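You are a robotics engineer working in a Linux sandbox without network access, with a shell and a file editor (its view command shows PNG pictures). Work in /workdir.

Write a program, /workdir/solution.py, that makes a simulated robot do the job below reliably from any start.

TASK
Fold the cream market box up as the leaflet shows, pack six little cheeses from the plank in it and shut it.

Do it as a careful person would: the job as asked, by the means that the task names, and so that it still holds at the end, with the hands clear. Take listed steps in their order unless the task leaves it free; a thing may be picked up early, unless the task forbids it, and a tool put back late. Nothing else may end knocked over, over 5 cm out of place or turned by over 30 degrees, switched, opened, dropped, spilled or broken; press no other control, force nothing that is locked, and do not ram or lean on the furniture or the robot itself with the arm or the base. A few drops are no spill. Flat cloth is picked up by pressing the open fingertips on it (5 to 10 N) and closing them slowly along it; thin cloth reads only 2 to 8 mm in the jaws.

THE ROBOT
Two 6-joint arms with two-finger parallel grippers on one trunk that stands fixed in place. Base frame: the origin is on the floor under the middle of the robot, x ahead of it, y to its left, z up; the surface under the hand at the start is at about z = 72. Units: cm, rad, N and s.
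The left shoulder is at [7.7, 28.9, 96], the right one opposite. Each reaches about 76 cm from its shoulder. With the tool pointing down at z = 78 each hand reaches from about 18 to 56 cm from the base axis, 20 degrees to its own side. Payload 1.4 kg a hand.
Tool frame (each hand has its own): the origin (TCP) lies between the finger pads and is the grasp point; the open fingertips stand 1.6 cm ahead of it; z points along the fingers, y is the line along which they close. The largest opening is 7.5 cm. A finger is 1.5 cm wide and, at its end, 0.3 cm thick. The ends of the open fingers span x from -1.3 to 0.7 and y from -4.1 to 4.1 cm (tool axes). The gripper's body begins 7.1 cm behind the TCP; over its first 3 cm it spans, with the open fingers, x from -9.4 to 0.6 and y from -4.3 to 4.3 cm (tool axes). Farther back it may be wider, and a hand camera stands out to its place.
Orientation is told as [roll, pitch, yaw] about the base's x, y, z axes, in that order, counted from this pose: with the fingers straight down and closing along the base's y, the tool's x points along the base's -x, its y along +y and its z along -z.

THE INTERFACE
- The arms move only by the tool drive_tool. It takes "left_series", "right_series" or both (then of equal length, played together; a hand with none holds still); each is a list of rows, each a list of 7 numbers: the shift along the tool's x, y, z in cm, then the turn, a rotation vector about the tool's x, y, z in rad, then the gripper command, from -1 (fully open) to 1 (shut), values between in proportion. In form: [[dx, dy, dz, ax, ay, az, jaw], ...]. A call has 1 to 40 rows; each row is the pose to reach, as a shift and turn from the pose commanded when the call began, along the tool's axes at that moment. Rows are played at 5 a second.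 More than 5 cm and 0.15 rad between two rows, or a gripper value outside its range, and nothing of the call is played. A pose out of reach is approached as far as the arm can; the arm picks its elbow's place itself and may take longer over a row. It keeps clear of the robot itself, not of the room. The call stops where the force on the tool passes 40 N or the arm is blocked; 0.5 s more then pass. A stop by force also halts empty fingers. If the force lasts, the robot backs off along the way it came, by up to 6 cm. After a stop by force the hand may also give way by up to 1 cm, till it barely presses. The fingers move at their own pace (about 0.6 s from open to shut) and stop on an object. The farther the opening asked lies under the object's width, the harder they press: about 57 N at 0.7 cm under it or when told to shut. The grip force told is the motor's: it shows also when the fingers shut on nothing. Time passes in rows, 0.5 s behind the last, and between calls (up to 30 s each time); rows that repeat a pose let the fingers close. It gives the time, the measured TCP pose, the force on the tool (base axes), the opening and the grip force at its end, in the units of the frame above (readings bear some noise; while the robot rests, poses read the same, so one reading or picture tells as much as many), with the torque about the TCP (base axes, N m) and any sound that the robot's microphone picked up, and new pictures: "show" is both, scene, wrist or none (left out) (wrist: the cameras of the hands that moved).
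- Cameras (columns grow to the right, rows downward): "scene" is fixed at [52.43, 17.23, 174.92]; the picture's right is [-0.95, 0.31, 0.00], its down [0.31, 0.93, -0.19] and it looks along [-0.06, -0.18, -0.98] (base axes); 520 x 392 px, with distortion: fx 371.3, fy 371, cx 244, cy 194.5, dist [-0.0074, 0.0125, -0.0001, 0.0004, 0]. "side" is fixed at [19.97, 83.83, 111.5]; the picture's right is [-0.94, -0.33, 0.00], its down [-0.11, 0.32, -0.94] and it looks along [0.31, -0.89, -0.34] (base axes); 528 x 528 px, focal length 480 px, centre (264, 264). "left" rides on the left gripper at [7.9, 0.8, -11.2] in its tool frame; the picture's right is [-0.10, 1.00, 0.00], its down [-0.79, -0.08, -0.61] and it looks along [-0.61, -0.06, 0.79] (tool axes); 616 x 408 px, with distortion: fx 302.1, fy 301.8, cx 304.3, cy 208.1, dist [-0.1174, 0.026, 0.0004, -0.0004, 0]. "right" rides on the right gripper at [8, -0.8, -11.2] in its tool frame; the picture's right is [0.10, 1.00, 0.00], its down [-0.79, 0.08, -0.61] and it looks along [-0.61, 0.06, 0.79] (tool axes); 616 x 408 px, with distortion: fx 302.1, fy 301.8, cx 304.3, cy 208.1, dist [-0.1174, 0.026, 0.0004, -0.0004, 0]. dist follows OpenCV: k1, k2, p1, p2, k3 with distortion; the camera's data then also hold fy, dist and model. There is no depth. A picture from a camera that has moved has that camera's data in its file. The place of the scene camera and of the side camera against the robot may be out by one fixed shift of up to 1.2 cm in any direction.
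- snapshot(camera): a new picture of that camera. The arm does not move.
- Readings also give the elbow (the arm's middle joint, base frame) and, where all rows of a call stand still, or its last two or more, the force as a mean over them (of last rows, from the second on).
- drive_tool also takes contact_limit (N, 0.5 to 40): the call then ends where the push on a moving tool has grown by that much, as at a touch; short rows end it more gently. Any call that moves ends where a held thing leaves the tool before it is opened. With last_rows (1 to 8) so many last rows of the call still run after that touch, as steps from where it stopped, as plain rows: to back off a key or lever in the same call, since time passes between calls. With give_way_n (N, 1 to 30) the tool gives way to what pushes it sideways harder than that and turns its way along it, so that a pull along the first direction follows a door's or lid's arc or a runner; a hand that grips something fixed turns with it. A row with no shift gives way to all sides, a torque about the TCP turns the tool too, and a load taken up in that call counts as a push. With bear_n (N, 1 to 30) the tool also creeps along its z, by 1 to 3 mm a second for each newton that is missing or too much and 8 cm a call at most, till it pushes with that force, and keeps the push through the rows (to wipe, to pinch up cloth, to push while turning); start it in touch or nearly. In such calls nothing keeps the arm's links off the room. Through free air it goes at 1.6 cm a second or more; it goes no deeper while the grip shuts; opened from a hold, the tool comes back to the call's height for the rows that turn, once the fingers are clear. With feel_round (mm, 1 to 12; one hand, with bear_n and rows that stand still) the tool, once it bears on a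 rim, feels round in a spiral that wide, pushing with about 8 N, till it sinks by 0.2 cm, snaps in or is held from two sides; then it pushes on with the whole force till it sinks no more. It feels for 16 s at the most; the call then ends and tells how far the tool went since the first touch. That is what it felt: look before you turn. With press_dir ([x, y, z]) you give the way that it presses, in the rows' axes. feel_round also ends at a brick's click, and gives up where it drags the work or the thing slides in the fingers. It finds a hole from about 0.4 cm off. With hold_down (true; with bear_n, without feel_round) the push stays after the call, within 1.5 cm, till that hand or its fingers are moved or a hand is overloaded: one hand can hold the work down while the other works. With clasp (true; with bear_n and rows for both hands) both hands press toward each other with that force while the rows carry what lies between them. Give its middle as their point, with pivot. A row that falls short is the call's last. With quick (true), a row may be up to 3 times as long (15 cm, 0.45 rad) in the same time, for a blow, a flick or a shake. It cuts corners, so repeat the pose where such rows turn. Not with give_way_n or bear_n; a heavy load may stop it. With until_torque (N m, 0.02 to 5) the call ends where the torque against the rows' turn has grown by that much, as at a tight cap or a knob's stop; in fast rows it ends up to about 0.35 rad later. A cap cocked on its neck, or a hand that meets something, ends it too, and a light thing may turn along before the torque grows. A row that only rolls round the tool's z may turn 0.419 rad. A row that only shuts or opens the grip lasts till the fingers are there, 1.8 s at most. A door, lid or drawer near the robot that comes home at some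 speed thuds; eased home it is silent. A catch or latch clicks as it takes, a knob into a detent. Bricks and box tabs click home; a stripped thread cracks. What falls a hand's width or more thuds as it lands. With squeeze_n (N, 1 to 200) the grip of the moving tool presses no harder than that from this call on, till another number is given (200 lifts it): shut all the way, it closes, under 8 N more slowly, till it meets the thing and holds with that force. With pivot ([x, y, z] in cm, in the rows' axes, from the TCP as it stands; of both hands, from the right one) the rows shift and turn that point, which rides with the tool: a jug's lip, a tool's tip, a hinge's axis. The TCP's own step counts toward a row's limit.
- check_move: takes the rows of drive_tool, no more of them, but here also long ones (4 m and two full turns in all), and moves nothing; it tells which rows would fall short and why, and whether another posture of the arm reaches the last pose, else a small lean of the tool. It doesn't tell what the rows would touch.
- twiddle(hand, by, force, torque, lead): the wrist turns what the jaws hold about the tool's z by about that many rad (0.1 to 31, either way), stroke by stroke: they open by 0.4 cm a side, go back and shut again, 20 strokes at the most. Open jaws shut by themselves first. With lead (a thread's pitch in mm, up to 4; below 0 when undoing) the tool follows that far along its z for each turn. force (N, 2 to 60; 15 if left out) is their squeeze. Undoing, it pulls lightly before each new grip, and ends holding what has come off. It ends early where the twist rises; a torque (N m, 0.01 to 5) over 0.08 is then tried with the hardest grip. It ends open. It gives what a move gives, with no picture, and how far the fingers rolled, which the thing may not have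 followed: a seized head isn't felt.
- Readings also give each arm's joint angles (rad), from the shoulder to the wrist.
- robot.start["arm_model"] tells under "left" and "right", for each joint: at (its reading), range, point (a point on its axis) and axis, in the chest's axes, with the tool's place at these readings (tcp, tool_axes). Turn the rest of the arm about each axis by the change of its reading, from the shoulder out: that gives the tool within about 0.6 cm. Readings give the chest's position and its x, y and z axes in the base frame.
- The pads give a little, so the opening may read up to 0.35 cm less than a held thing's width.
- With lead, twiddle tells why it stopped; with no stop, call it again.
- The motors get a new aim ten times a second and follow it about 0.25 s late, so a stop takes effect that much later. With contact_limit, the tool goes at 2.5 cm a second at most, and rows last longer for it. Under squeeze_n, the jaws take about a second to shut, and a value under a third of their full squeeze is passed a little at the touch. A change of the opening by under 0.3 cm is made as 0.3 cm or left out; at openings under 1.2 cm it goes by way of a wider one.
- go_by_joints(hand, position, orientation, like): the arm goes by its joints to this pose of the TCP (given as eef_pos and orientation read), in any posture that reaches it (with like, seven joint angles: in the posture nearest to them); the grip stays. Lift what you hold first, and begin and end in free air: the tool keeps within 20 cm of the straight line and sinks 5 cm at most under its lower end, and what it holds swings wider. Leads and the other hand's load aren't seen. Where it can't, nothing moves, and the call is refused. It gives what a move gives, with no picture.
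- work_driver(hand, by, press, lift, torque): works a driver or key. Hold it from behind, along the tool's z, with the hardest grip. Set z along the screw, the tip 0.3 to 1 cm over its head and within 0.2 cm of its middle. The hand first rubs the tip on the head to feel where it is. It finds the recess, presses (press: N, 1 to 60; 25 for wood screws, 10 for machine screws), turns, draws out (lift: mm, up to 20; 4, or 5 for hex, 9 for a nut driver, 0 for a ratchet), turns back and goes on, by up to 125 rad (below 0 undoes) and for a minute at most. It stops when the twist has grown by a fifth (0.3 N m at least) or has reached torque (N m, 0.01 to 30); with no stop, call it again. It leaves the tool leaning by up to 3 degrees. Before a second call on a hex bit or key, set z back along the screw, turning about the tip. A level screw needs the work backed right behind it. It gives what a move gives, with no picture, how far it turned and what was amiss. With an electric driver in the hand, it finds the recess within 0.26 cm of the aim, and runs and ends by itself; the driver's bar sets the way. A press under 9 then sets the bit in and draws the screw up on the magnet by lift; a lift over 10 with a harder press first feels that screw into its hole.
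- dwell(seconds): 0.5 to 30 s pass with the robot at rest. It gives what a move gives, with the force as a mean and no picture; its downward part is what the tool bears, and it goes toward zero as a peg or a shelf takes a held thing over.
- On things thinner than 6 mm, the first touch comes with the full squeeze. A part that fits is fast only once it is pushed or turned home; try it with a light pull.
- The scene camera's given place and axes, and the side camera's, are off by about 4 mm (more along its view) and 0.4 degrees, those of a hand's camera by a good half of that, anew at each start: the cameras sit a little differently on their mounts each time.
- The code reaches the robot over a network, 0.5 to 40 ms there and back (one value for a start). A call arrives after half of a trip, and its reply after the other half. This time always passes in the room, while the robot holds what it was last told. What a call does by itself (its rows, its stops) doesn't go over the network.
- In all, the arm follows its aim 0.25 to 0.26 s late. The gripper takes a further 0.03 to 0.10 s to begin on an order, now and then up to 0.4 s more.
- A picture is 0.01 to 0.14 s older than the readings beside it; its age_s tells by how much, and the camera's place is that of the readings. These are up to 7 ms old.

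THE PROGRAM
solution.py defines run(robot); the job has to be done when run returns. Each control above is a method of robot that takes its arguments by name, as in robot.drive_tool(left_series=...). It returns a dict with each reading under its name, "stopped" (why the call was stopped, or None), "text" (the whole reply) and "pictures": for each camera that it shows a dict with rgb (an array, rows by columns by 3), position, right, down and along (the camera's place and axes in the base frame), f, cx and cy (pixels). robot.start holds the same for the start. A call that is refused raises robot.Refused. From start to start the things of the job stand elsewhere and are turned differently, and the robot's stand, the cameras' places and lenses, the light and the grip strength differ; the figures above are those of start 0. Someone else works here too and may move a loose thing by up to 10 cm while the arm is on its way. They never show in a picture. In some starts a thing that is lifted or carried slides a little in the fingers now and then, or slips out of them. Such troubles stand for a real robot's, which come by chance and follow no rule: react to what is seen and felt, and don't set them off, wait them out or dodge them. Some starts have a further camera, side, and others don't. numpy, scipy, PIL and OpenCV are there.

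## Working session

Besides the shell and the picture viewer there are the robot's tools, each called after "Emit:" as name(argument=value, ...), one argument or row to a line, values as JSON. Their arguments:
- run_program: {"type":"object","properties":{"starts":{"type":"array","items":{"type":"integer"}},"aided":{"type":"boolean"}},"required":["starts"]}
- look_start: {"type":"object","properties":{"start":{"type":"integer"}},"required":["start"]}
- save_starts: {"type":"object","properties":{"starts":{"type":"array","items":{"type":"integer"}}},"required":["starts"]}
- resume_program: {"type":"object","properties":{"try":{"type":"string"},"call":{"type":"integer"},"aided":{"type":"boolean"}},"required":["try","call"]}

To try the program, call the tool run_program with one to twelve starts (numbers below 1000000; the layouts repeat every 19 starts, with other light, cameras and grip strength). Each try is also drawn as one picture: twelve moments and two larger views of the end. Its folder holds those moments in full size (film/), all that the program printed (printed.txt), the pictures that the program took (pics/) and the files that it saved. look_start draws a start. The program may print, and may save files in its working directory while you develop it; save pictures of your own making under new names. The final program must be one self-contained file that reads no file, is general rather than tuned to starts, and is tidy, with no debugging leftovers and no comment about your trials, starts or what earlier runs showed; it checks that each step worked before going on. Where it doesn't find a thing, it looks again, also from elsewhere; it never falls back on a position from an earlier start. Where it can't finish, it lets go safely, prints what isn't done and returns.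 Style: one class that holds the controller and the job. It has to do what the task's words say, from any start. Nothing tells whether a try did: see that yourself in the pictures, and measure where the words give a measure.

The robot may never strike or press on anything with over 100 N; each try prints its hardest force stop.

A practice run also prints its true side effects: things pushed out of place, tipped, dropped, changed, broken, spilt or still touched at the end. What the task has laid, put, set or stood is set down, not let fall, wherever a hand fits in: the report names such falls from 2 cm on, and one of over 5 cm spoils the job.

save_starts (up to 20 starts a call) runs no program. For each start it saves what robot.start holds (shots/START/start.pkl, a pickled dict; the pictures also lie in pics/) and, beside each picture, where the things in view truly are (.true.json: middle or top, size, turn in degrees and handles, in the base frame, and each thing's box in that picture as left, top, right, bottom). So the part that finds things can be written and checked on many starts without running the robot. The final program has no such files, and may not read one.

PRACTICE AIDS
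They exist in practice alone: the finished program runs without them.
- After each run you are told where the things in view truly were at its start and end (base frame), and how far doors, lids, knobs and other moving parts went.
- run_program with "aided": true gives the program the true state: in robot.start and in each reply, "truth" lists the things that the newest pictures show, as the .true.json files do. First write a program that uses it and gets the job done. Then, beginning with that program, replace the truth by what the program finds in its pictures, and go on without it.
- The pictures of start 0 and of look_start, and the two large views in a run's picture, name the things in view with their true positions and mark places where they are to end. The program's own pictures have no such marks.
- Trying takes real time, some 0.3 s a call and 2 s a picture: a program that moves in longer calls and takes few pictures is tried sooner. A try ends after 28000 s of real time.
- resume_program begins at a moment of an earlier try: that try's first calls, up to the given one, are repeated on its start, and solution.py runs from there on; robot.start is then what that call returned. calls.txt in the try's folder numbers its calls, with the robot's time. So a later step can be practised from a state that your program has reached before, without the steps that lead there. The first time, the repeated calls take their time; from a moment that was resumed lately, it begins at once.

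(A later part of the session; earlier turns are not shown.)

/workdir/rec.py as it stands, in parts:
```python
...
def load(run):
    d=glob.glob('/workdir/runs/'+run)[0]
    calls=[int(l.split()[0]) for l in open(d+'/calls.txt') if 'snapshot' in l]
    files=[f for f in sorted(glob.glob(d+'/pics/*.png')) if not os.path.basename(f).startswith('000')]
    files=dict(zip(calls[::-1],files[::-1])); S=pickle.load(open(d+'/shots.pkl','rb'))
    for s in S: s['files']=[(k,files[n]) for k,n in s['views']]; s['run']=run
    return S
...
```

Emit:
run_program(
  starts=[110,111,112,113,114,115,116,117,118,121,128,129],
)

```text
start 110: the program ran to its end; ended at 783 s after 396 calls; force stops 0; side effects: none; picture: runs/082_start110/film.png
truly, at the start (base frame, cm): cream market box middle [48.2, 17.1, 72.1], turned -74.0 degrees; little cheese middle [50.9, -9.5, 74.2], turned -58.0 degrees; cream market box inside top [48.3, 17.1, 72.3], turned -74.0 degrees; little cheese middle [34.5, -9.0, 74.2], turned -61.0 degrees; little cheese middle [42.5, -17.7, 74.2], turned 118.0 degrees; little cheese middle [34.3, -17.4, 74.2], turned -6.0 degrees; little cheese middle [50.7, -17.9, 74.2], turned 64.0 degrees; little cheese middle [42.7, -9.3, 74.2], turned -163.0 degrees; cream market box inner wall middle [33.6, 12.9, 72.1], turned to 0.0 degrees (shut 90.0, open 0.0); cream market box wall top middle [36.3, 13.6, 72.1], turned to 0.0 degrees (shut 90.0, open 0.0); cream market box front wall middle [38.9, 14.4, 72.1], turned to -0.0 degrees (shut 90.0, open 0.0); cream market box right front ear middle [42.2, 2.7, 72.1], turned to -0.0 degrees (shut 90.0, open 0.0); cream market box left front ear middle [35.5, 26.0, 72.1], turned to -0.0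 degrees (shut 90.0, open 0.0); cream market box right side middle [51.5, 5.4, 72.1], turned to 0.0 degrees (shut 90.0, open 0.0); plank middle [42.6, -13.5, 72.5], turned -92.0 degrees; cream market box left side middle [44.8, 28.7, 72.1], turned to -0.0 degrees (shut 90.0, open 0.0)
truly, at the end (base frame, cm): cream market box middle [41.5, 7.6, 72.1], turned -67.0 degrees; little cheese middle [42.5, 14.1, 73.5], turned -22.0 degrees; cream market box inside top [41.6, 7.7, 72.3], turned -67.0 degrees; little cheese middle [44.5, 9.3, 73.5], turned -131.0 degrees; little cheese middle [46.4, 4.1, 73.5], turned -8.0 degrees; little cheese middle [36.9, 11.8, 73.5], turned 48.0 degrees; little cheese middle [38.8, 6.7, 73.5], turned 175.0 degrees; little cheese middle [40.9, 1.2, 73.5], turned 154.0 degrees; plank middle [42.6, -13.5, 72.5], turned -92.0 degrees; cream market box right front ear middle [37.9, -1.3, 74.6], turned to 89.6 degrees (shut 90.0, open 0.0); cream market box wall top middle [35.2, 4.9, 77.1], turned to 83.3 degrees (shut 90.0, open 0.0); cream market box right side middle [45.3, -1.2, 74.6], turned to 89.7 degrees (shut 90.0, open 0.0); cream market box right lid wing middle [45.5, -0.6, 75.0], turned to 91.5 degrees (shut 90.0, open 0.0); cream market box front wall middle [34.9, 4.8, 74.6], turned to 89.4 degrees (shut 90.0, open 0.0); cream market box inner wall middle [35.5, 5.0, 74.7], turned to 95.8 degrees (shut 90.0, open 0.0); cream market box lid flap middle [35.9, 5.2, 74.7], turned to 86.0 degrees (shut 90.0, open 0.0)
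truly, parts that move: cream market box inner wall turns from 90 (shut) to 0 (open) degrees: 0 at the start, 0 to 109.5 on the way, 95.8 at the end; cream market box wall top turns from 90 (shut) to 0 (open) degrees: 0 at the start, 0 to 97.2 on the way, 83.3 at the end; cream market box front wall turns from 90 (shut) to 0 (open) degrees: -0 at the start, -0 to 90.5 on the way, 89.4 at the end; cream market box right front ear turns from 90 (shut) to 0 (open) degrees: -0 at the start, -9.3 to 139.2 on the way, 89.6 at the end; cream market box left front ear turns from 90 (shut) to 0 (open) degrees: -0 at the start, -8.9 to 138.1 on the way, 89.6 at the end; cream market box right side turns from 90 (shut) to 0 (open) degrees: 0 at the start, 0 to 140.6 on the way, 89.7 at the end; cream market box left side turns from 90 (shut) to 0 (open) degrees: -0 at the start, -0 to 140.5 on the way, 89.7 at the end; cream market box left back ear turns from 90 (shut) to 0 (open) degrees: 0 at the start, -9.2 to 140.9 on the way, 82.8 at the end
The box is folded, packed and shut.

start 111: the program ran to its end; ended at 763 s after 376 calls; force stops 0; side effects: none; picture: runs/082_start111/film.png
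truly, at the start (base frame, cm): cream market box middle [41.3, 18.6, 72.1], turned -121.0 degrees; little cheese middle [53.2, -17.7, 74.2], turned 66.0 degrees; cream market box inside top [41.4, 18.5, 72.3], turned -121.0 degrees; little cheese middle [53.2, -9.3, 74.2], turned -56.0 degrees; little cheese middle [36.8, -9.3, 74.2], turned -59.0 degrees; little cheese middle [36.8, -17.7, 74.2], turned -5.0 degrees; little cheese middle [45.0, -17.7, 74.2], turned 120.0 degrees; little cheese middle [45.0, -9.3, 74.2], turned -162.0 degrees; cream market box right front ear middle [26.6, 13.3, 72.1], turned to -0.0 degrees (shut 90.0, open 0.0); cream market box right side middle [34.9, 8.2, 72.1], turned to 0.0 degrees (shut 90.0, open 0.0); plank middle [45.0, -13.5, 72.5], turned -90.0 degrees; cream market box front wall middle [33.0, 23.6, 72.1], turned to -0.0 degrees (shut 90.0, open 0.0); cream market box wall top middle [30.7, 25.1, 72.1], turned to 0.0 degrees (shut 90.0, open 0.0); cream market box right back ear middle [43.1, 3.3, 72.1], turned to 0.0 degrees (shut 90.0, open 0.0); cream market box inner wall middle [28.3, 26.5, 72.1], turned to 0.0 degrees (shut 90.0, open 0.0); cream market box back wall middle [49.5, 13.6, 72.1], turned to -0.0 degrees (shut 90.0, open 0.0)
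truly, at the end (base frame, cm): cream market box middle [41.8, 7.5, 72.1], turned -68.0 degrees; little cheese middle [43.5, 13.6, 73.5], turned -24.0 degrees; cream market box inside top [41.9, 7.5, 72.3], turned -68.0 degrees; little cheese middle [45.0, 8.8, 73.5], turned -114.0 degrees; little cheese middle [46.8, 3.9, 73.5], turned -8.0 degrees; little cheese middle [37.3, 12.0, 73.5], turned 48.0 degrees; little cheese middle [39.2, 6.5, 73.5], turned 178.0 degrees; little cheese middle [41.2, 1.2, 73.5], turned 128.0 degrees; cream market box right front ear middle [38.0, -1.4, 74.6], turned to 89.6 degrees (shut 90.0, open 0.0); plank middle [45.0, -13.5, 72.5], turned -90.0 degrees; cream market box wall top middle [35.5, 4.9, 77.1], turned to 82.1 degrees (shut 90.0, open 0.0); cream market box right side middle [45.5, -1.5, 74.6], turned to 89.6 degrees (shut 90.0, open 0.0); cream market box right lid wing middle [45.7, -0.8, 75.1], turned to 92.0 degrees (shut 90.0, open 0.0); cream market box front wall middle [35.1, 4.7, 74.6], turned to 89.5 degrees (shut 90.0, open 0.0); cream market box inner wall middle [35.8, 5.0, 74.7], turned to 96.9 degrees (shut 90.0, open 0.0); cream market box lid flap middle [36.2, 5.2, 74.8], turned to 86.3 degrees (shut 90.0, open 0.0)
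truly, parts that move: cream market box right front ear turns from 90 (shut) to 0 (open) degrees: -0 at the start, -8 to 138.5 on the way, 89.6 at the end; cream market box right side turns from 90 (shut) to 0 (open) degrees: 0 at the start, 0 to 140 on the way, 89.6 at the end; cream market box front wall turns from 90 (shut) to 0 (open) degrees: -0 at the start, -0 to 90.6 on the way, 89.5 at the end; cream market box wall top turns from 90 (shut) to 0 (open) degrees: 0 at the start, 0 to 96.9 on the way, 82.1 at the end; cream market box right back ear turns from 90 (shut) to 0 (open) degrees: 0 at the start, -8.2 to 139.5 on the way, 82.9 at the end; cream market box inner wall turns from 90 (shut) to 0 (open) degrees: 0 at the start, 0 to 109.6 on the way, 96.9 at the end; cream market box back wall turns from 90 (shut) to 0 (open) degrees: -0 at the start, -1 to 88.7 on the way, 87.5 at the end; cream market box left front ear turns from 90 (shut) to 0 (open) degrees: -0 at the start, -8.4 to 138.2 on the way, 89.6 at the end
The box is folded, packed and shut.

start 112: the program ran to its end; ended at 753 s after 378 calls; force stops 0; side effects: none; picture: runs/082_start112/film.png
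truly, at the start (base frame, cm): cream market box middle [41.6, 15.8, 72.1], turned -93.0 degrees; little cheese middle [42.0, -17.6, 74.2], turned 112.0 degrees; cream market box inside top [41.8, 15.8, 72.3], turned -93.0 degrees; little cheese middle [51.2, -10.4, 74.2], turned -64.0 degrees; little cheese middle [34.9, -8.2, 74.2], turned -67.0 degrees; little cheese middle [33.8, -16.6, 74.2], turned -12.0 degrees; little cheese middle [50.1, -18.7, 74.2], turned 59.0 degrees; little cheese middle [43.1, -9.3, 74.2], turned -169.0 degrees; cream market box front wall middle [32.0, 16.3, 72.1], turned to -0.0 degrees (shut 90.0, open 0.0); cream market box wall top middle [29.2, 16.5, 72.1], turned to 0.0 degrees (shut 90.0, open 0.0); cream market box right side middle [41.0, 3.7, 72.1], turned to 0.0 degrees (shut 90.0, open 0.0); cream market box inner wall middle [26.4, 16.6, 72.1], turned to 0.0 degrees (shut 90.0, open 0.0); plank middle [42.5, -13.5, 72.5], turned -97.0 degrees; cream market box right front ear middle [31.2, 4.2, 72.1], turned to -0.0 degrees (shut 90.0, open 0.0); cream market box back wall middle [51.2, 15.3, 72.1], turned to -0.0 degrees (shut 90.0, open 0.0); cream market box left side middle [42.2, 27.9, 72.1], turned to -0.0 degrees (shut 90.0, open 0.0)
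truly, at the end (base frame, cm): cream market box middle [40.5, 7.5, 72.1], turned -68.0 degrees; little cheese middle [41.6, 14.2, 73.5], turned -27.0 degrees; cream market box inside top [40.6, 7.6, 72.3], turned -68.0 degrees; little cheese middle [43.7, 9.0, 73.5], turned -122.0 degrees; little cheese middle [36.0, 12.0, 73.5], turned -60.0 degrees; little cheese middle [45.5, 3.8, 73.5], turned 37.0 degrees; little cheese middle [38.1, 6.7, 73.5], turned 169.0 degrees; little cheese middle [40.0, 1.4, 73.5], turned 126.0 degrees; cream market box right front ear middle [36.7, -1.3, 74.6], turned to 89.6 degrees (shut 90.0, open 0.0); plank middle [42.5, -13.5, 72.5], turned -97.0 degrees; cream market box wall top middle [34.2, 4.9, 77.1], turned to 83.3 degrees (shut 90.0, open 0.0); cream market box right side middle [44.2, -1.4, 74.6], turned to 89.6 degrees (shut 90.0, open 0.0); cream market box right lid wing middle [44.4, -0.7, 75.2], turned to 91.8 degrees (shut 90.0, open 0.0); cream market box front wall middle [33.9, 4.8, 74.6], turned to 89.4 degrees (shut 90.0, open 0.0); cream market box inner wall middle [34.5, 5.1, 74.7], turned to 95.8 degrees (shut 90.0, open 0.0); cream market box lid flap middle [34.9, 5.2, 75.0], turned to 86.8 degrees (shut 90.0, open 0.0)
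truly, parts that move: cream market box front wall turns from 90 (shut) to 0 (open) degrees: -0 at the start, -0 to 90.6 on the way, 89.4 at the end; cream market box wall top turns from 90 (shut) to 0 (open) degrees: 0 at the start, 0 to 96.4 on the way, 83.3 at the end; cream market box right side turns from 90 (shut) to 0 (open) degrees: 0 at the start, 0 to 140 on the way, 89.6 at the end; cream market box inner wall turns from 90 (shut) to 0 (open) degrees: 0 at the start, 0 to 107.1 on the way, 95.8 at the end; cream market box right front ear turns from 90 (shut) to 0 (open) degrees: -0 at the start, -8 to 138.3 on the way, 89.6 at the end; cream market box back wall turns from 90 (shut) to 0 (open) degrees: -0 at the start, -0.9 to 90.5 on the way, 87.4 at the end; cream market box left side turns from 90 (shut) to 0 (open) degrees: -0 at the start, -0 to 140.7 on the way, 89.6 at the end; cream market box left front ear turns from 90 (shut) to 0 (open) degrees: -0 at the start, -9.4 to 137.8 on the way, 89.6 at the end
The box is folded, packed and shut.

start 113: the program ran to its end; ended at 751 s after 381 calls; force stops 0; side effects: none; picture: runs/082_start113/film.png
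truly, at the start (base frame, cm): cream market box middle [42.3, 17.7, 72.1], turned -105.0 degrees; little cheese middle [48.6, -7.7, 74.2], turned -42.0 degrees; cream market box inside top [42.5, 17.7, 72.3], turned -105.0 degrees; little cheese middle [40.7, -9.7, 74.2], turned -147.0 degrees; little cheese middle [34.8, -19.9, 74.2], turned 9.0 degrees; little cheese middle [42.7, -17.9, 74.2], turned 134.0 degrees; little cheese middle [32.7, -11.7, 74.2], turned -45.0 degrees; little cheese middle [50.7, -15.9, 74.2], turned 80.0 degrees; plank middle [41.7, -13.8, 72.5], turned -76.0 degrees; cream market box right front ear middle [29.8, 8.5, 72.1], turned to -0.0 degrees (shut 90.0, open 0.0); cream market box right side middle [39.2, 6.0, 72.1], turned to 0.0 degrees (shut 90.0, open 0.0); cream market box wall top middle [30.3, 20.9, 72.1], turned to 0.0 degrees (shut 90.0, open 0.0); cream market box front wall middle [33.0, 20.2, 72.1], turned to -0.0 degrees (shut 90.0, open 0.0); cream market box inner wall middle [27.7, 21.6, 72.1], turned to 0.0 degrees (shut 90.0, open 0.0); cream market box right back ear middle [48.5, 3.6, 72.1], turned to 0.0 degrees (shut 90.0, open 0.0); cream market box back wall middle [51.6, 15.2, 72.1], turned to -0.0 degrees (shut 90.0, open 0.0)
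truly, at the end (base frame, cm): cream market box middle [41.5, 6.6, 72.1], turned -71.0 degrees; little cheese middle [43.0, 13.2, 73.5], turned -105.0 degrees; cream market box inside top [41.6, 6.6, 72.3], turned -71.0 degrees; little cheese middle [44.9, 7.4, 73.5], turned 4.0 degrees; little cheese middle [46.3, 2.5, 73.5], turned -7.0 degrees; little cheese middle [37.2, 11.3, 73.5], turned -172.0 degrees; little cheese middle [39.0, 5.5, 73.5], turned 136.0 degrees; little cheese middle [40.4, 0.5, 73.5], turned 62.0 degrees; plank middle [41.7, -13.8, 72.5], turned -76.0 degrees; cream market box right front ear middle [37.2, -2.0, 74.6], turned to 89.6 degrees (shut 90.0, open 0.0); cream market box wall top middle [35.0, 4.3, 77.1], turned to 84.8 degrees (shut 90.0, open 0.0); cream market box right side middle [44.6, -2.6, 74.6], turned to 89.5 degrees (shut 90.0, open 0.0); cream market box right lid wing middle [44.9, -1.9, 75.1], turned to 91.2 degrees (shut 90.0, open 0.0); cream market box front wall middle [34.7, 4.2, 74.6], turned to 89.4 degrees (shut 90.0, open 0.0); cream market box left lid wing middle [38.9, 15.4, 75.1], turned to 90.3 degrees (shut 90.0, open 0.0); cream market box left side middle [38.3, 15.7, 74.6], turned to 89.5 degrees (shut 90.0, open 0.0)
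truly, parts that move: cream market box right front ear turns from 90 (shut) to 0 (open) degrees: -0 at the start, -8.7 to 137 on the way, 89.6 at the end; cream market box right side turns from 90 (shut) to 0 (open) degrees: 0 at the start, 0 to 140.4 on the way, 89.5 at the end; cream market box wall top turns from 90 (shut) to 0 (open) degrees: 0 at the start, 0 to 96.7 on the way, 84.8 at the end; cream market box front wall turns from 90 (shut) to 0 (open) degrees: -0 at the start, -0 to 90.6 on the way, 89.4 at the end; cream market box inner wall turns from 90 (shut) to 0 (open) degrees: 0 at the start, 0 to 104.8 on the way, 94.3 at the end; cream market box right back ear turns from 90 (shut) to 0 (open) degrees: 0 at the start, -9 to 140.3 on the way, 82.3 at the end; cream market box back wall turns from 90 (shut) to 0 (open) degrees: -0 at the start, -0 to 90.5 on the way, 87.5 at the end; cream market box left front ear turns from 90 (shut) to 0 (open) degrees: -0 at the start, -10 to 137.3 on the way, 89.6 at the end
The box is folded, packed and shut.

start 114: the program ran to its end; ended at 746 s after 369 calls; force stops 0; side effects: none; picture: runs/082_start114/film.png
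truly, at the start (base frame, cm): cream market box middle [41.6, 13.0, 72.1], turned -88.0 degrees; little cheese middle [45.0, -17.7, 74.2], turned 120.0 degrees; cream market box inside top [41.8, 13.0, 72.3], turned -88.0 degrees; little cheese middle [36.8, -17.7, 74.2], turned -5.0 degrees; little cheese middle [36.8, -9.3, 74.2], turned -59.0 degrees; little cheese middle [53.2, -17.7, 74.2], turned 66.0 degrees; little cheese middle [45.0, -9.3, 74.2], turned -162.0 degrees; little cheese middle [53.2, -9.3, 74.2], turned -56.0 degrees; cream market box front wall middle [32.0, 12.6, 72.1], turned to -0.0 degrees (shut 90.0, open 0.0); cream market box wall top middle [29.2, 12.5, 72.1], turned to 0.0 degrees (shut 90.0, open 0.0); cream market box inner wall middle [26.5, 12.4, 72.1], turned to 0.0 degrees (shut 90.0, open 0.0); cream market box right front ear middle [32.4, 0.5, 72.1], turned to -0.0 degrees (shut 90.0, open 0.0); cream market box left front ear middle [31.4, 24.7, 72.1], turned to -0.0 degrees (shut 90.0, open 0.0); cream market box right side middle [42.1, 0.9, 72.1], turned to 0.0 degrees (shut 90.0, open 0.0); plank middle [45.0, -13.5, 72.5], turned -90.0 degrees; cream market box left side middle [41.2, 25.1, 72.1], turned to -0.0 degrees (shut 90.0, open 0.0)
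truly, at the end (base frame, cm): cream market box middle [40.7, 8.8, 72.1], turned -65.0 degrees; little cheese middle [41.8, 15.6, 73.5], turned -15.0 degrees; cream market box inside top [40.8, 8.9, 72.3], turned -65.0 degrees; little cheese middle [43.9, 10.7, 73.5], turned -111.0 degrees; little cheese middle [45.9, 5.2, 73.5], turned -4.0 degrees; little cheese middle [36.2, 13.0, 73.5], turned 52.0 degrees; little cheese middle [38.3, 7.9, 73.5], turned 179.0 degrees; little cheese middle [40.2, 2.8, 73.5], turned 130.0 degrees; cream market box right front ear middle [37.3, -0.1, 74.6], turned to 89.6 degrees (shut 90.0, open 0.0); plank middle [45.0, -13.5, 72.5], turned -90.0 degrees; cream market box wall top middle [34.5, 6.0, 77.1], turned to 81.9 degrees (shut 90.0, open 0.0); cream market box right side middle [44.7, 0.1, 74.6], turned to 89.7 degrees (shut 90.0, open 0.0); cream market box right lid wing middle [44.9, 0.7, 75.1], turned to 91.7 degrees (shut 90.0, open 0.0); cream market box front wall middle [34.2, 5.9, 74.6], turned to 89.5 degrees (shut 90.0, open 0.0); cream market box inner wall middle [34.8, 6.2, 74.7], turned to 97.2 degrees (shut 90.0, open 0.0); cream market box lid flap middle [35.2, 6.3, 74.8], turned to 86.4 degrees (shut 90.0, open 0.0)
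truly, parts that move: cream market box front wall turns from 90 (shut) to 0 (open) degrees: -0 at the start, -0 to 90.6 on the way, 89.5 at the end; cream market box wall top turns from 90 (shut) to 0 (open) degrees: 0 at the start, 0 to 96.6 on the way, 81.9 at the end; cream market box inner wall turns from 90 (shut) to 0 (open) degrees: 0 at the start, 0 to 109.1 on the way, 97.2 at the end; cream market box right front ear turns from 90 (shut) to 0 (open) degrees: -0 at the start, -6.7 to 139.3 on the way, 89.6 at the end; cream market box left front ear turns from 90 (shut) to 0 (open) degrees: -0 at the start, -8.6 to 137.5 on the way, 89.6 at the end; cream market box right side turns from 90 (shut) to 0 (open) degrees: 0 at the start, 0 to 139.3 on the way, 89.7 at the end; cream market box left side turns from 90 (shut) to 0 (open) degrees: -0 at the start, -0 to 140.3 on the way, 89.7 at the end; cream market box left back ear turns from 90 (shut) to 0 (open) degrees: 0 at the start, -8.9 to 140.6 on the way, 82.6 at the end
The box is folded, packed and shut.

start 115: the program ran to its end; ended at 732 s after 368 calls; force stops 0; side effects: none; picture: runs/082_start115/film.png
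truly, at the start (base frame, cm): cream market box middle [44.5, 17.4, 72.1], turned -87.0 degrees; little cheese middle [45.8, -9.4, 74.2], turned -160.0 degrees; cream market box inside top [44.7, 17.4, 72.3], turned -87.0 degrees; little cheese middle [37.6, -9.6, 74.2], turned -57.0 degrees; little cheese middle [46.0, -17.8, 74.2], turned 121.0 degrees; little cheese middle [37.8, -18.0, 74.2], turned -3.0 degrees; little cheese middle [54.0, -9.1, 74.2], turned -54.0 degrees; little cheese middle [54.2, -17.5, 74.2], turned 68.0 degrees; plank middle [45.9, -13.6, 72.5], turned -88.0 degrees; cream market box wall top middle [32.1, 16.8, 72.1], turned to 0.0 degrees (shut 90.0, open 0.0); cream market box inner wall middle [29.4, 16.7, 72.1], turned to 0.0 degrees (shut 90.0, open 0.0); cream market box front wall middle [34.9, 16.9, 72.1], turned to -0.0 degrees (shut 90.0, open 0.0); cream market box right front ear middle [35.4, 4.8, 72.1], turned to -0.0 degrees (shut 90.0, open 0.0); cream market box right side middle [45.1, 5.3, 72.1], turned to 0.0 degrees (shut 90.0, open 0.0); cream market box left front ear middle [34.2, 29.0, 72.1], turned to -0.0 degrees (shut 90.0, open 0.0); cream market box left side middle [43.9, 29.5, 72.1], turned to -0.0 degrees (shut 90.0, open 0.0)
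truly, at the end (base frame, cm): cream market box middle [40.9, 8.1, 72.1], turned -66.0 degrees; little cheese middle [41.6, 14.7, 73.5], turned -13.0 degrees; cream market box inside top [41.1, 8.2, 72.3], turned -66.0 degrees; little cheese middle [44.1, 9.6, 73.5], turned -109.0 degrees; little cheese middle [45.9, 4.7, 73.5], turned -2.0 degrees; little cheese middle [36.0, 12.1, 73.5], turned 53.0 degrees; little cheese middle [38.4, 6.8, 73.5], turned -179.0 degrees; little cheese middle [40.6, 1.8, 73.5], turned 130.0 degrees; cream market box right front ear middle [37.5, -0.8, 74.6], turned to 89.6 degrees (shut 90.0, open 0.0); plank middle [45.9, -13.6, 72.5], turned -88.0 degrees; cream market box wall top middle [34.7, 5.3, 77.1], turned to 82.9 degrees (shut 90.0, open 0.0); cream market box right side middle [44.9, -0.7, 74.6], turned to 89.6 degrees (shut 90.0, open 0.0); cream market box right lid wing middle [45.1, 0.0, 75.0], turned to 91.8 degrees (shut 90.0, open 0.0); cream market box front wall middle [34.4, 5.2, 74.6], turned to 89.5 degrees (shut 90.0, open 0.0); cream market box inner wall middle [35.0, 5.5, 74.7], turned to 96.2 degrees (shut 90.0, open 0.0); cream market box lid flap middle [35.5, 5.7, 74.7], turned to 85.8 degrees (shut 90.0, open 0.0)
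truly, parts that move: cream market box wall top turns from 90 (shut) to 0 (open) degrees: 0 at the start, 0 to 97.1 on the way, 82.9 at the end; cream market box inner wall turns from 90 (shut) to 0 (open) degrees: 0 at the start, 0 to 109.8 on the way, 96.2 at the end; cream market box front wall turns from 90 (shut) to 0 (open) degrees: -0 at the start, -0 to 90.6 on the way, 89.5 at the end; cream market box right front ear turns from 90 (shut) to 0 (open) degrees: -0 at the start, -7.6 to 138.5 on the way, 89.6 at the end; cream market box right side turns from 90 (shut) to 0 (open) degrees: 0 at the start, 0 to 139.8 on the way, 89.6 at the end; cream market box left front ear turns from 90 (shut) to 0 (open) degrees: -0 at the start, -9.3 to 138.2 on the way, 89.6 at the end; cream market box left side turns from 90 (shut) to 0 (open) degrees: -0 at the start, -0 to 140.6 on the way, 89.6 at the end; cream market box left back ear turns from 90 (shut) to 0 (open) degrees: 0 at the start, -9.5 to 140.9 on the way, 83 at the end
The box is folded, packed and shut.

start 116: the program ran to its end; ended at 726 s after 368 calls; force stops 0; side effects: none; picture: runs/082_start116/film.png
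truly, at the start (base frame, cm): cream market box middle [41.8, 14.7, 72.1], turned -87.0 degrees; little cheese middle [38.7, -9.1, 74.2], turned -60.0 degrees; cream market box inside top [42.0, 14.7, 72.3], turned -87.0 degrees; little cheese middle [46.7, -17.6, 74.2], turned 118.0 degrees; little cheese middle [38.5, -17.5, 74.2], turned -6.0 degrees; little cheese middle [46.9, -9.2, 74.2], turned -163.0 degrees; little cheese middle [55.1, -9.4, 74.2], turned -57.0 degrees; little cheese middle [54.9, -17.8, 74.2], turned 65.0 degrees; cream market box front wall middle [32.2, 14.2, 72.1], turned to -0.0 degrees (shut 90.0, open 0.0); cream market box wall top middle [29.4, 14.0, 72.1], turned to 0.0 degrees (shut 90.0, open 0.0); cream market box right front ear middle [32.8, 2.1, 72.1], turned to -0.0 degrees (shut 90.0, open 0.0); cream market box inner wall middle [26.7, 13.9, 72.1], turned to 0.0 degrees (shut 90.0, open 0.0); cream market box right side middle [42.5, 2.6, 72.1], turned to 0.0 degrees (shut 90.0, open 0.0); cream market box left front ear middle [31.4, 26.3, 72.1], turned to -0.0 degrees (shut 90.0, open 0.0); plank middle [46.8, -13.4, 72.5], turned -91.0 degrees; cream market box back wall middle [51.5, 15.2, 72.1], turned to -0.0 degrees (shut 90.0, open 0.0)
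truly, at the end (base frame, cm): cream market box middle [41.8, 7.0, 72.1], turned -69.0 degrees; little cheese middle [43.0, 13.8, 73.5], turned -17.0 degrees; cream market box inside top [42.0, 7.1, 72.3], turned -69.0 degrees; little cheese middle [45.1, 8.5, 73.5], turned -114.0 degrees; little cheese middle [46.8, 3.5, 73.5], turned -6.0 degrees; little cheese middle [37.3, 11.7, 73.5], turned 48.0 degrees; little cheese middle [39.4, 6.3, 73.5], turned 177.0 degrees; little cheese middle [41.2, 0.9, 73.5], turned 126.0 degrees; cream market box right front ear middle [37.9, -1.8, 74.6], turned to 89.6 degrees (shut 90.0, open 0.0); cream market box wall top middle [35.5, 4.5, 77.1], turned to 84.4 degrees (shut 90.0, open 0.0); plank middle [46.8, -13.4, 72.5], turned -91.0 degrees; cream market box right side middle [45.4, -2.0, 74.6], turned to 89.7 degrees (shut 90.0, open 0.0); cream market box right lid wing middle [45.6, -1.4, 75.0], turned to 91.6 degrees (shut 90.0, open 0.0); cream market box front wall middle [35.2, 4.4, 74.6], turned to 89.4 degrees (shut 90.0, open 0.0); cream market box inner wall middle [35.8, 4.6, 74.7], turned to 94.7 degrees (shut 90.0, open 0.0); cream market box lid flap middle [36.2, 4.8, 74.7], turned to 85.8 degrees (shut 90.0, open 0.0)
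truly, parts that move: cream market box front wall turns from 90 (shut) to 0 (open) degrees: -0 at the start, -0 to 90.7 on the way, 89.4 at the end; cream market box wall top turns from 90 (shut) to 0 (open) degrees: 0 at the start, 0 to 97.1 on the way, 84.4 at the end; cream market box right front ear turns from 90 (shut) to 0 (open) degrees: -0 at the start, -9.4 to 138.6 on the way, 89.6 at the end; cream market box inner wall turns from 90 (shut) to 0 (open) degrees: 0 at the start, 0 to 105.9 on the way, 94.7 at the end; cream market box right side turns from 90 (shut) to 0 (open) degrees: 0 at the start, 0 to 140.7 on the way, 89.7 at the end; cream market box left front ear turns from 90 (shut) to 0 (open) degrees: -0 at the start, -10.3 to 139.6 on the way, 89.6 at the end; cream market box back wall turns from 90 (shut) to 0 (open) degrees: -0 at the start, -1 to 90.5 on the way, 87.5 at the end; cream market box left side turns from 90 (shut) to 0 (open) degrees: -0 at the start, -0 to 141.1 on the way, 89.7 at the end
The box is folded, packed and shut.

start 117: the program ran to its end; ended at 747 s after 375 calls; force stops 0; side effects: none; picture: runs/082_start117/film.png
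truly, at the start (base frame, cm): cream market box middle [44.2, 13.5, 72.1], turned -86.0 degrees; little cheese middle [45.0, -9.3, 74.2], turned -162.0 degrees; cream market box inside top [44.4, 13.5, 72.3], turned -86.0 degrees; little cheese middle [53.2, -17.7, 74.2], turned 66.0 degrees; little cheese middle [36.8, -17.7, 74.2], turned -5.0 degrees; little cheese middle [45.0, -17.7, 74.2], turned 120.0 degrees; little cheese middle [53.2, -9.3, 74.2], turned -56.0 degrees; little cheese middle [36.8, -9.3, 74.2], turned -59.0 degrees; cream market box wall top middle [31.8, 12.7, 72.1], turned to 0.0 degrees (shut 90.0, open 0.0); cream market box front wall middle [34.6, 12.9, 72.1], turned to -0.0 degrees (shut 90.0, open 0.0); cream market box inner wall middle [29.1, 12.5, 72.1], turned to 0.0 degrees (shut 90.0, open 0.0); cream market box right front ear middle [35.3, 0.8, 72.1], turned to -0.0 degrees (shut 90.0, open 0.0); cream market box right side middle [45.0, 1.4, 72.1], turned to 0.0 degrees (shut 90.0, open 0.0); cream market box left front ear middle [33.7, 24.9, 72.1], turned to -0.0 degrees (shut 90.0, open 0.0); cream market box left side middle [43.4, 25.6, 72.1], turned to -0.0 degrees (shut 90.0, open 0.0); cream market box back wall middle [53.8, 14.1, 72.1], turned to -0.0 degrees (shut 90.0, open 0.0)
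truly, at the end (base frame, cm): cream market box middle [40.3, 6.7, 72.1], turned -69.0 degrees; little cheese middle [41.6, 13.4, 73.5], turned -18.0 degrees; cream market box inside top [40.4, 6.7, 72.3], turned -69.0 degrees; little cheese middle [43.7, 8.2, 73.5], turned -114.0 degrees; little cheese middle [45.3, 2.7, 73.5], turned -35.0 degrees; little cheese middle [35.9, 11.5, 73.5], turned 47.0 degrees; little cheese middle [37.9, 6.3, 73.5], turned 177.0 degrees; little cheese middle [39.6, 0.5, 73.5], turned 125.0 degrees; cream market box right front ear middle [36.3, -2.1, 74.6], turned to 89.6 degrees (shut 90.0, open 0.0); plank middle [45.0, -13.5, 72.5], turned -90.0 degrees; cream market box wall top middle [33.9, 4.2, 77.1], turned to 86.2 degrees (shut 90.0, open 0.0); cream market box right side middle [43.7, -2.4, 74.6], turned to 89.7 degrees (shut 90.0, open 0.0); cream market box right lid wing middle [43.9, -1.7, 75.1], turned to 91.8 degrees (shut 90.0, open 0.0); cream market box front wall middle [33.6, 4.1, 74.6], turned to 89.4 degrees (shut 90.0, open 0.0); cream market box inner wall middle [34.2, 4.4, 74.7], turned to 92.9 degrees (shut 90.0, open 0.0); cream market box lid flap middle [34.7, 4.5, 74.9], turned to 86.5 degrees (shut 90.0, open 0.0)
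truly, parts that move: cream market box wall top turns from 90 (shut) to 0 (open) degrees: 0 at the start, 0 to 97.4 on the way, 86.2 at the end; cream market box front wall turns from 90 (shut) to 0 (open) degrees: -0 at the start, -0 to 90.7 on the way, 89.4 at the end; cream market box inner wall turns from 90 (shut) to 0 (open) degrees: 0 at the start, 0 to 109.1 on the way, 92.9 at the end; cream market box right front ear turns from 90 (shut) to 0 (open) degrees: -0 at the start, -9 to 137.6 on the way, 89.6 at the end; cream market box right side turns from 90 (shut) to 0 (open) degrees: 0 at the start, 0 to 140.5 on the way, 89.7 at the end; cream market box left front ear turns from 90 (shut) to 0 (open) degrees: -0 at the start, -11.1 to 137.2 on the way, 89.6 at the end; cream market box left side turns from 90 (shut) to 0 (open) degrees: -0 at the start, -0 to 141.4 on the way, 89.7 at the end; cream market box back wall turns from 90 (shut) to 0 (open) degrees: -0 at the start, -0 to 90.6 on the way, 87.5 at the end
The box is folded, packed and shut.

start 118: the program ran to its end; ended at 743 s after 377 calls; force stops 0; side effects: none; picture: runs/082_start118/film.png
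truly, at the start (base frame, cm): cream market box middle [44.7, 12.8, 72.1], turned -66.0 degrees; little cheese middle [51.9, -18.3, 74.2], turned 62.0 degrees; cream market box inside top [44.8, 12.9, 72.3], turned -66.0 degrees; little cheese middle [43.7, -17.7, 74.2], turned 115.0 degrees; little cheese middle [35.5, -17.1, 74.2], turned -9.0 degrees; little cheese middle [52.5, -9.9, 74.2], turned -60.0 degrees; little cheese middle [36.1, -8.7, 74.2], turned -63.0 degrees; little cheese middle [44.3, -9.3, 74.2], turned -166.0 degrees; plank middle [44.0, -13.5, 72.5], turned -94.0 degrees; cream market box inner wall middle [30.8, 6.7, 72.1], turned to 0.0 degrees (shut 90.0, open 0.0); cream market box wall top middle [33.3, 7.8, 72.1], turned to 0.0 degrees (shut 90.0, open 0.0); cream market box front wall middle [35.8, 8.9, 72.1], turned to -0.0 degrees (shut 90.0, open 0.0); cream market box right front ear middle [40.6, -2.2, 72.1], turned to -0.0 degrees (shut 90.0, open 0.0); cream market box left front ear middle [30.9, 20.0, 72.1], turned to -0.0 degrees (shut 90.0, open 0.0); bottled plums jar middle [38.6, -57.0, 100.3], turned 168.0 degrees; cream market box left side middle [39.8, 23.9, 72.1], turned to -0.0 degrees (shut 90.0, open 0.0)
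truly, at the end (base frame, cm): cream market box middle [40.7, 7.2, 72.1], turned -69.0 degrees; little cheese middle [42.1, 13.8, 73.5], turned -23.0 degrees; cream market box inside top [40.8, 7.3, 72.3], turned -69.0 degrees; little cheese middle [43.9, 8.6, 73.5], turned -119.0 degrees; little cheese middle [45.5, 3.4, 73.5], turned -11.0 degrees; little cheese middle [36.3, 11.6, 73.5], turned 42.0 degrees; little cheese middle [38.1, 6.3, 73.5], turned 156.0 degrees; little cheese middle [39.9, 0.8, 73.5], turned 121.0 degrees; cream market box right front ear middle [36.7, -1.6, 74.6], turned to 89.6 degrees (shut 90.0, open 0.0); plank middle [44.0, -13.6, 72.5], turned -94.0 degrees; cream market box wall top middle [34.3, 4.7, 77.1], turned to 84.3 degrees (shut 90.0, open 0.0); cream market box right side middle [44.2, -1.8, 74.6], turned to 89.6 degrees (shut 90.0, open 0.0); cream market box right lid wing middle [44.4, -1.2, 75.1], turned to 91.6 degrees (shut 90.0, open 0.0); cream market box front wall middle [34.0, 4.6, 74.6], turned to 89.4 degrees (shut 90.0, open 0.0); cream market box inner wall middle [34.6, 4.9, 74.7], turned to 94.9 degrees (shut 90.0, open 0.0); cream market box lid flap middle [35.1, 5.0, 74.9], turned to 86.5 degrees (shut 90.0, open 0.0)
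truly, parts that move: cream market box inner wall turns from 90 (shut) to 0 (open) degrees: 0 at the start, 0 to 110 on the way, 94.9 at the end; cream market box wall top turns from 90 (shut) to 0 (open) degrees: 0 at the start, 0 to 97.7 on the way, 84.3 at the end; cream market box front wall turns from 90 (shut) to 0 (open) degrees: -0 at the start, -0.1 to 90.7 on the way, 89.4 at the end; cream market box right front ear turns from 90 (shut) to 0 (open) degrees: -0 at the start, -8.8 to 138.6 on the way, 89.6 at the end; cream market box left front ear turns from 90 (shut) to 0 (open) degrees: -0 at the start, -9 to 139 on the way, 89.6 at the end; cream market box left side turns from 90 (shut) to 0 (open) degrees: -0 at the start, -0 to 140.5 on the way, 89.6 at the end; cream market box left back ear turns from 90 (shut) to 0 (open) degrees: 0 at the start, -9.3 to 140.7 on the way, 82.4 at the end; cream market box left lid wing turns from 90 (shut) to 0 (open) degrees: 0 at the start, 0 to 154.4 on the way, 91.9 at the end
The box is folded, packed and shut.

start 121: the program ran to its end; ended at 748 s after 368 calls; force stops 0; side effects: none; picture: runs/082_start121/film.png
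truly, at the start (base frame, cm): cream market box middle [41.6, 15.3, 72.1], turned -66.0 degrees; little cheese middle [53.2, -9.3, 74.2], turned -56.0 degrees; cream market box inside top [41.8, 15.4, 72.3], turned -66.0 degrees; little cheese middle [36.8, -9.3, 74.2], turned -59.0 degrees; little cheese middle [53.2, -17.7, 74.2], turned 66.0 degrees; little cheese middle [45.0, -17.7, 74.2], turned 120.0 degrees; little cheese middle [45.0, -9.3, 74.2], turned -162.0 degrees; little cheese middle [36.8, -17.7, 74.2], turned -5.0 degrees; plank middle [45.0, -13.5, 72.5], turned -90.0 degrees; cream market box inner wall middle [27.7, 9.2, 72.1], turned to 0.0 degrees (shut 90.0, open 0.0); cream market box wall top middle [30.2, 10.3, 72.1], turned to 0.0 degrees (shut 90.0, open 0.0); cream market box front wall middle [32.8, 11.4, 72.1], turned to -0.0 degrees (shut 90.0, open 0.0); cream market box right front ear middle [37.5, 0.3, 72.1], turned to -0.0 degrees (shut 90.0, open 0.0); cream market box left front ear middle [27.8, 22.5, 72.1], turned to -0.0 degrees (shut 90.0, open 0.0); cream market box right side middle [46.5, 4.2, 72.1], turned to 0.0 degrees (shut 90.0, open 0.0); cream market box left side middle [36.7, 26.4, 72.1], turned to -0.0 degrees (shut 90.0, open 0.0)
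truly, at the end (base frame, cm): cream market box middle [41.1, 7.8, 72.1], turned -68.0 degrees; little cheese middle [42.7, 14.4, 73.5], turned -17.0 degrees; cream market box inside top [41.3, 7.9, 72.3], turned -68.0 degrees; little cheese middle [45.3, 9.5, 73.5], turned -113.0 degrees; little cheese middle [46.9, 3.8, 73.5], turned -8.0 degrees; little cheese middle [37.0, 12.2, 73.5], turned 49.0 degrees; little cheese middle [39.3, 7.0, 73.5], turned 178.0 degrees; little cheese middle [41.2, 1.6, 73.5], turned 127.0 degrees; cream market box right front ear middle [37.4, -1.1, 74.6], turned to 89.6 degrees (shut 90.0, open 0.0); plank middle [45.0, -13.5, 72.5], turned -90.0 degrees; cream market box wall top middle [34.8, 5.2, 77.1], turned to 88.6 degrees (shut 90.0, open 0.0); cream market box right side middle [44.8, -1.1, 74.6], turned to 89.6 degrees (shut 90.0, open 0.0); cream market box right lid wing middle [45.0, -0.5, 75.1], turned to 91.8 degrees (shut 90.0, open 0.0); cream market box front wall middle [34.5, 5.0, 74.6], turned to 89.4 degrees (shut 90.0, open 0.0); cream market box inner wall middle [35.1, 5.3, 74.7], turned to 90.6 degrees (shut 90.0, open 0.0); cream market box lid flap middle [35.6, 5.5, 74.8], turned to 86.0 degrees (shut 90.0, open 0.0)
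truly, parts that move: cream market box inner wall turns from 90 (shut) to 0 (open) degrees: 0 at the start, 0 to 108.2 on the way, 90.6 at the end; cream market box wall top turns from 90 (shut) to 0 (open) degrees: 0 at the start, 0 to 97.1 on the way, 88.6 at the end; cream market box front wall turns from 90 (shut) to 0 (open) degrees: -0 at the start, -0 to 90.6 on the way, 89.4 at the end; cream market box right front ear turns from 90 (shut) to 0 (open) degrees: -0 at the start, -8.3 to 139 on the way, 89.6 at the end; cream market box left front ear turns from 90 (shut) to 0 (open) degrees: -0 at the start, -9.6 to 138.7 on the way, 89.6 at the end; cream market box right side turns from 90 (shut) to 0 (open) degrees: 0 at the start, 0 to 140.2 on the way, 89.6 at the end; cream market box left side turns from 90 (shut) to 0 (open) degrees: -0 at the start, -0 to 140.8 on the way, 89.6 at the end; cream market box left back ear turns from 90 (shut) to 0 (open) degrees: 0 at the start, -9.8 to 140.6 on the way, 83.4 at the end
The box is folded, packed and shut.

start 128: the program ran to its end; ended at 757 s after 377 calls; force stops 0; side effects: none; picture: runs/082_start128/film.png
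truly, at the start (base frame, cm): cream market box middle [45.7, 16.7, 72.1], turned -60.0 degrees; little cheese middle [53.2, -17.7, 74.2], turned 66.0 degrees; cream market box inside top [45.9, 16.8, 72.3], turned -60.0 degrees; little cheese middle [36.8, -17.7, 74.2], turned -5.0 degrees; little cheese middle [45.0, -17.7, 74.2], turned 120.0 degrees; little cheese middle [36.8, -9.3, 74.2], turned -59.0 degrees; little cheese middle [45.0, -9.3, 74.2], turned -162.0 degrees; little cheese middle [53.2, -9.3, 74.2], turned -56.0 degrees; cream market box inner wall middle [32.6, 9.1, 72.1], turned to 0.0 degrees (shut 90.0, open 0.0); cream market box wall top middle [35.0, 10.4, 72.1], turned to 0.0 degrees (shut 90.0, open 0.0); cream market box front wall middle [37.4, 11.8, 72.1], turned to -0.0 degrees (shut 90.0, open 0.0); cream market box left front ear middle [31.2, 22.2, 72.1], turned to -0.0 degrees (shut 90.0, open 0.0); cream market box right front ear middle [43.4, 1.3, 72.1], turned to -0.0 degrees (shut 90.0, open 0.0); plank middle [45.0, -13.5, 72.5], turned -90.0 degrees; cream market box left side middle [39.6, 27.2, 72.1], turned to -0.0 degrees (shut 90.0, open 0.0); cream market box right side middle [51.8, 6.2, 72.1], turned to 0.0 degrees (shut 90.0, open 0.0)
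truly, at the end (base frame, cm): cream market box middle [39.4, 8.4, 72.1], turned -66.0 degrees; little cheese middle [40.3, 15.0, 73.5], turned -15.0 degrees; cream market box inside top [39.6, 8.5, 72.3], turned -66.0 degrees; little cheese middle [42.6, 9.8, 73.5], turned -110.0 degrees; little cheese middle [44.6, 4.9, 73.5], turned 48.0 degrees; little cheese middle [34.6, 12.4, 73.5], turned -3.0 degrees; little cheese middle [36.9, 7.3, 73.5], turned 179.0 degrees; little cheese middle [39.1, 2.0, 73.5], turned 129.0 degrees; cream market box right front ear middle [36.0, -0.6, 74.6], turned to 89.6 degrees (shut 90.0, open 0.0); plank middle [45.0, -13.5, 72.5], turned -90.0 degrees; cream market box wall top middle [33.2, 5.5, 77.1], turned to 84.2 degrees (shut 90.0, open 0.0); cream market box right side middle [43.4, -0.4, 74.6], turned to 89.6 degrees (shut 90.0, open 0.0); cream market box right lid wing middle [43.6, 0.2, 75.1], turned to 90.1 degrees (shut 90.0, open 0.0); cream market box front wall middle [32.9, 5.4, 74.6], turned to 89.4 degrees (shut 90.0, open 0.0); cream market box inner wall middle [33.5, 5.7, 74.7], turned to 94.9 degrees (shut 90.0, open 0.0); cream market box lid flap middle [33.9, 5.9, 74.8], turned to 86.2 degrees (shut 90.0, open 0.0)
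truly, parts that move: cream market box inner wall turns from 90 (shut) to 0 (open) degrees: 0 at the start, 0 to 110.8 on the way, 94.9 at the end; cream market box wall top turns from 90 (shut) to 0 (open) degrees: 0 at the start, 0 to 96.9 on the way, 84.2 at the end; cream market box front wall turns from 90 (shut) to 0 (open) degrees: -0 at the start, -0.1 to 90.6 on the way, 89.4 at the end; cream market box left front ear turns from 90 (shut) to 0 (open) degrees: -0 at the start, -11.5 to 138.2 on the way, 89.6 at the end; cream market box right front ear turns from 90 (shut) to 0 (open) degrees: -0 at the start, -8.3 to 138.6 on the way, 89.6 at the end; cream market box left side turns from 90 (shut) to 0 (open) degrees: -0 at the start, -0 to 141.7 on the way, 89.6 at the end; cream market box right side turns from 90 (shut) to 0 (open) degrees: 0 at the start, 0 to 140.2 on the way, 89.6 at the end; cream market box left back ear turns from 90 (shut) to 0 (open) degrees: 0 at the start, -11.7 to 141.3 on the way, 82.7 at the end
The box is folded, packed and shut.

start 129: the program ran to its end; ended at 797 s after 398 calls; force stops 0; side effects: none; picture: runs/082_start129/film.png
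truly, at the start (base frame, cm): cream market box middle [48.2, 17.1, 72.1], turned -74.0 degrees; little cheese middle [50.9, -9.5, 74.2], turned -58.0 degrees; cream market box inside top [48.3, 17.1, 72.3], turned -74.0 degrees; little cheese middle [34.5, -9.0, 74.2], turned -61.0 degrees; little cheese middle [42.5, -17.7, 74.2], turned 118.0 degrees; little cheese middle [34.3, -17.4, 74.2], turned -6.0 degrees; little cheese middle [50.7, -17.9, 74.2], turned 64.0 degrees; little cheese middle [42.7, -9.3, 74.2], turned -163.0 degrees; cream market box inner wall middle [33.6, 12.9, 72.1], turned to 0.0 degrees (shut 90.0, open 0.0); cream market box wall top middle [36.3, 13.6, 72.1], turned to 0.0 degrees (shut 90.0, open 0.0); cream market box front wall middle [38.9, 14.4, 72.1], turned to -0.0 degrees (shut 90.0, open 0.0); cream market box right front ear middle [42.2, 2.7, 72.1], turned to -0.0 degrees (shut 90.0, open 0.0); cream market box right side middle [51.5, 5.4, 72.1], turned to 0.0 degrees (shut 90.0, open 0.0); cream market box left front ear middle [35.5, 26.0, 72.1], turned to -0.0 degrees (shut 90.0, open 0.0); plank middle [42.6, -13.5, 72.5], turned -92.0 degrees; cream market box left side middle [44.8, 28.7, 72.1], turned to -0.0 degrees (shut 90.0, open 0.0)
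truly, at the end (base frame, cm): cream market box middle [41.2, 7.9, 72.1], turned -67.0 degrees; little cheese middle [42.4, 14.3, 73.5], turned -21.0 degrees; cream market box inside top [41.4, 8.0, 72.3], turned -67.0 degrees; little cheese middle [44.4, 9.4, 73.5], turned -117.0 degrees; little cheese middle [46.2, 4.5, 73.5], turned -7.0 degrees; little cheese middle [36.7, 12.4, 73.5], turned 45.0 degrees; little cheese middle [38.6, 7.0, 73.5], turned 175.0 degrees; little cheese middle [40.6, 1.7, 73.5], turned 125.0 degrees; plank middle [42.6, -13.5, 72.5], turned -92.0 degrees; cream market box right front ear middle [37.6, -1.0, 74.6], turned to 89.6 degrees (shut 90.0, open 0.0); cream market box wall top middle [34.9, 5.2, 77.1], turned to 84.3 degrees (shut 90.0, open 0.0); cream market box right side middle [45.0, -1.0, 74.6], turned to 89.6 degrees (shut 90.0, open 0.0); cream market box right lid wing middle [45.2, -0.3, 75.1], turned to 92.0 degrees (shut 90.0, open 0.0); cream market box front wall middle [34.6, 5.1, 74.6], turned to 89.4 degrees (shut 90.0, open 0.0); cream market box inner wall middle [35.3, 5.4, 74.7], turned to 94.8 degrees (shut 90.0, open 0.0); cream market box lid flap middle [35.7, 5.5, 74.8], turned to 86.3 degrees (shut 90.0, open 0.0)
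truly, parts that move: cream market box inner wall turns from 90 (shut) to 0 (open) degrees: 0 at the start, 0 to 109.7 on the way, 94.8 at the end; cream market box wall top turns from 90 (shut) to 0 (open) degrees: 0 at the start, 0 to 97.1 on the way, 84.3 at the end; cream market box front wall turns from 90 (shut) to 0 (open) degrees: -0 at the start, -0 to 90.6 on the way, 89.4 at the end; cream market box right front ear turns from 90 (shut) to 0 (open) degrees: -0 at the start, -8.7 to 138.9 on the way, 89.6 at the end; cream market box right side turns from 90 (shut) to 0 (open) degrees: 0 at the start, 0 to 140.3 on the way, 89.6 at the end; cream market box left front ear turns from 90 (shut) to 0 (open) degrees: -0 at the start, -8.5 to 138.6 on the way, 89.6 at the end; cream market box left side turns from 90 (shut) to 0 (open) degrees: -0 at the start, -0 to 140.2 on the way, 89.6 at the end; cream market box left back ear turns from 90 (shut) to 0 (open) degrees: 0 at the start, -8.7 to 141 on the way, 83.2 at the end
Failed to raise the back wall: the back wall stands at 9 degrees.
The box is folded, packed and shut.
```

```bash
cd /workdir && ls tmp | tail -n +50 | tr '\n' ' '; python3 - <<'E'
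import json,cv2,numpy as np,glob
# find picture of the leaflet with best coverage: rectify scene and hand pictures on the table plane
best=[]
for f in glob.glob('runs/08[12]_start*/pics/000_s*.json')+glob.glob('runs/081_start104/pics/*.json'):
    j=json.load(open(f))
    best.append((f,list(j.keys())))
print(best[0])
E
```

```text
tips.py tips2.py views.py ('runs/082_start112/pics/000_scene.json', ['position', 'right', 'down', 'along', 'f', 'cx', 'cy', 'fy', 'dist', 'model', 'age_s'])
```

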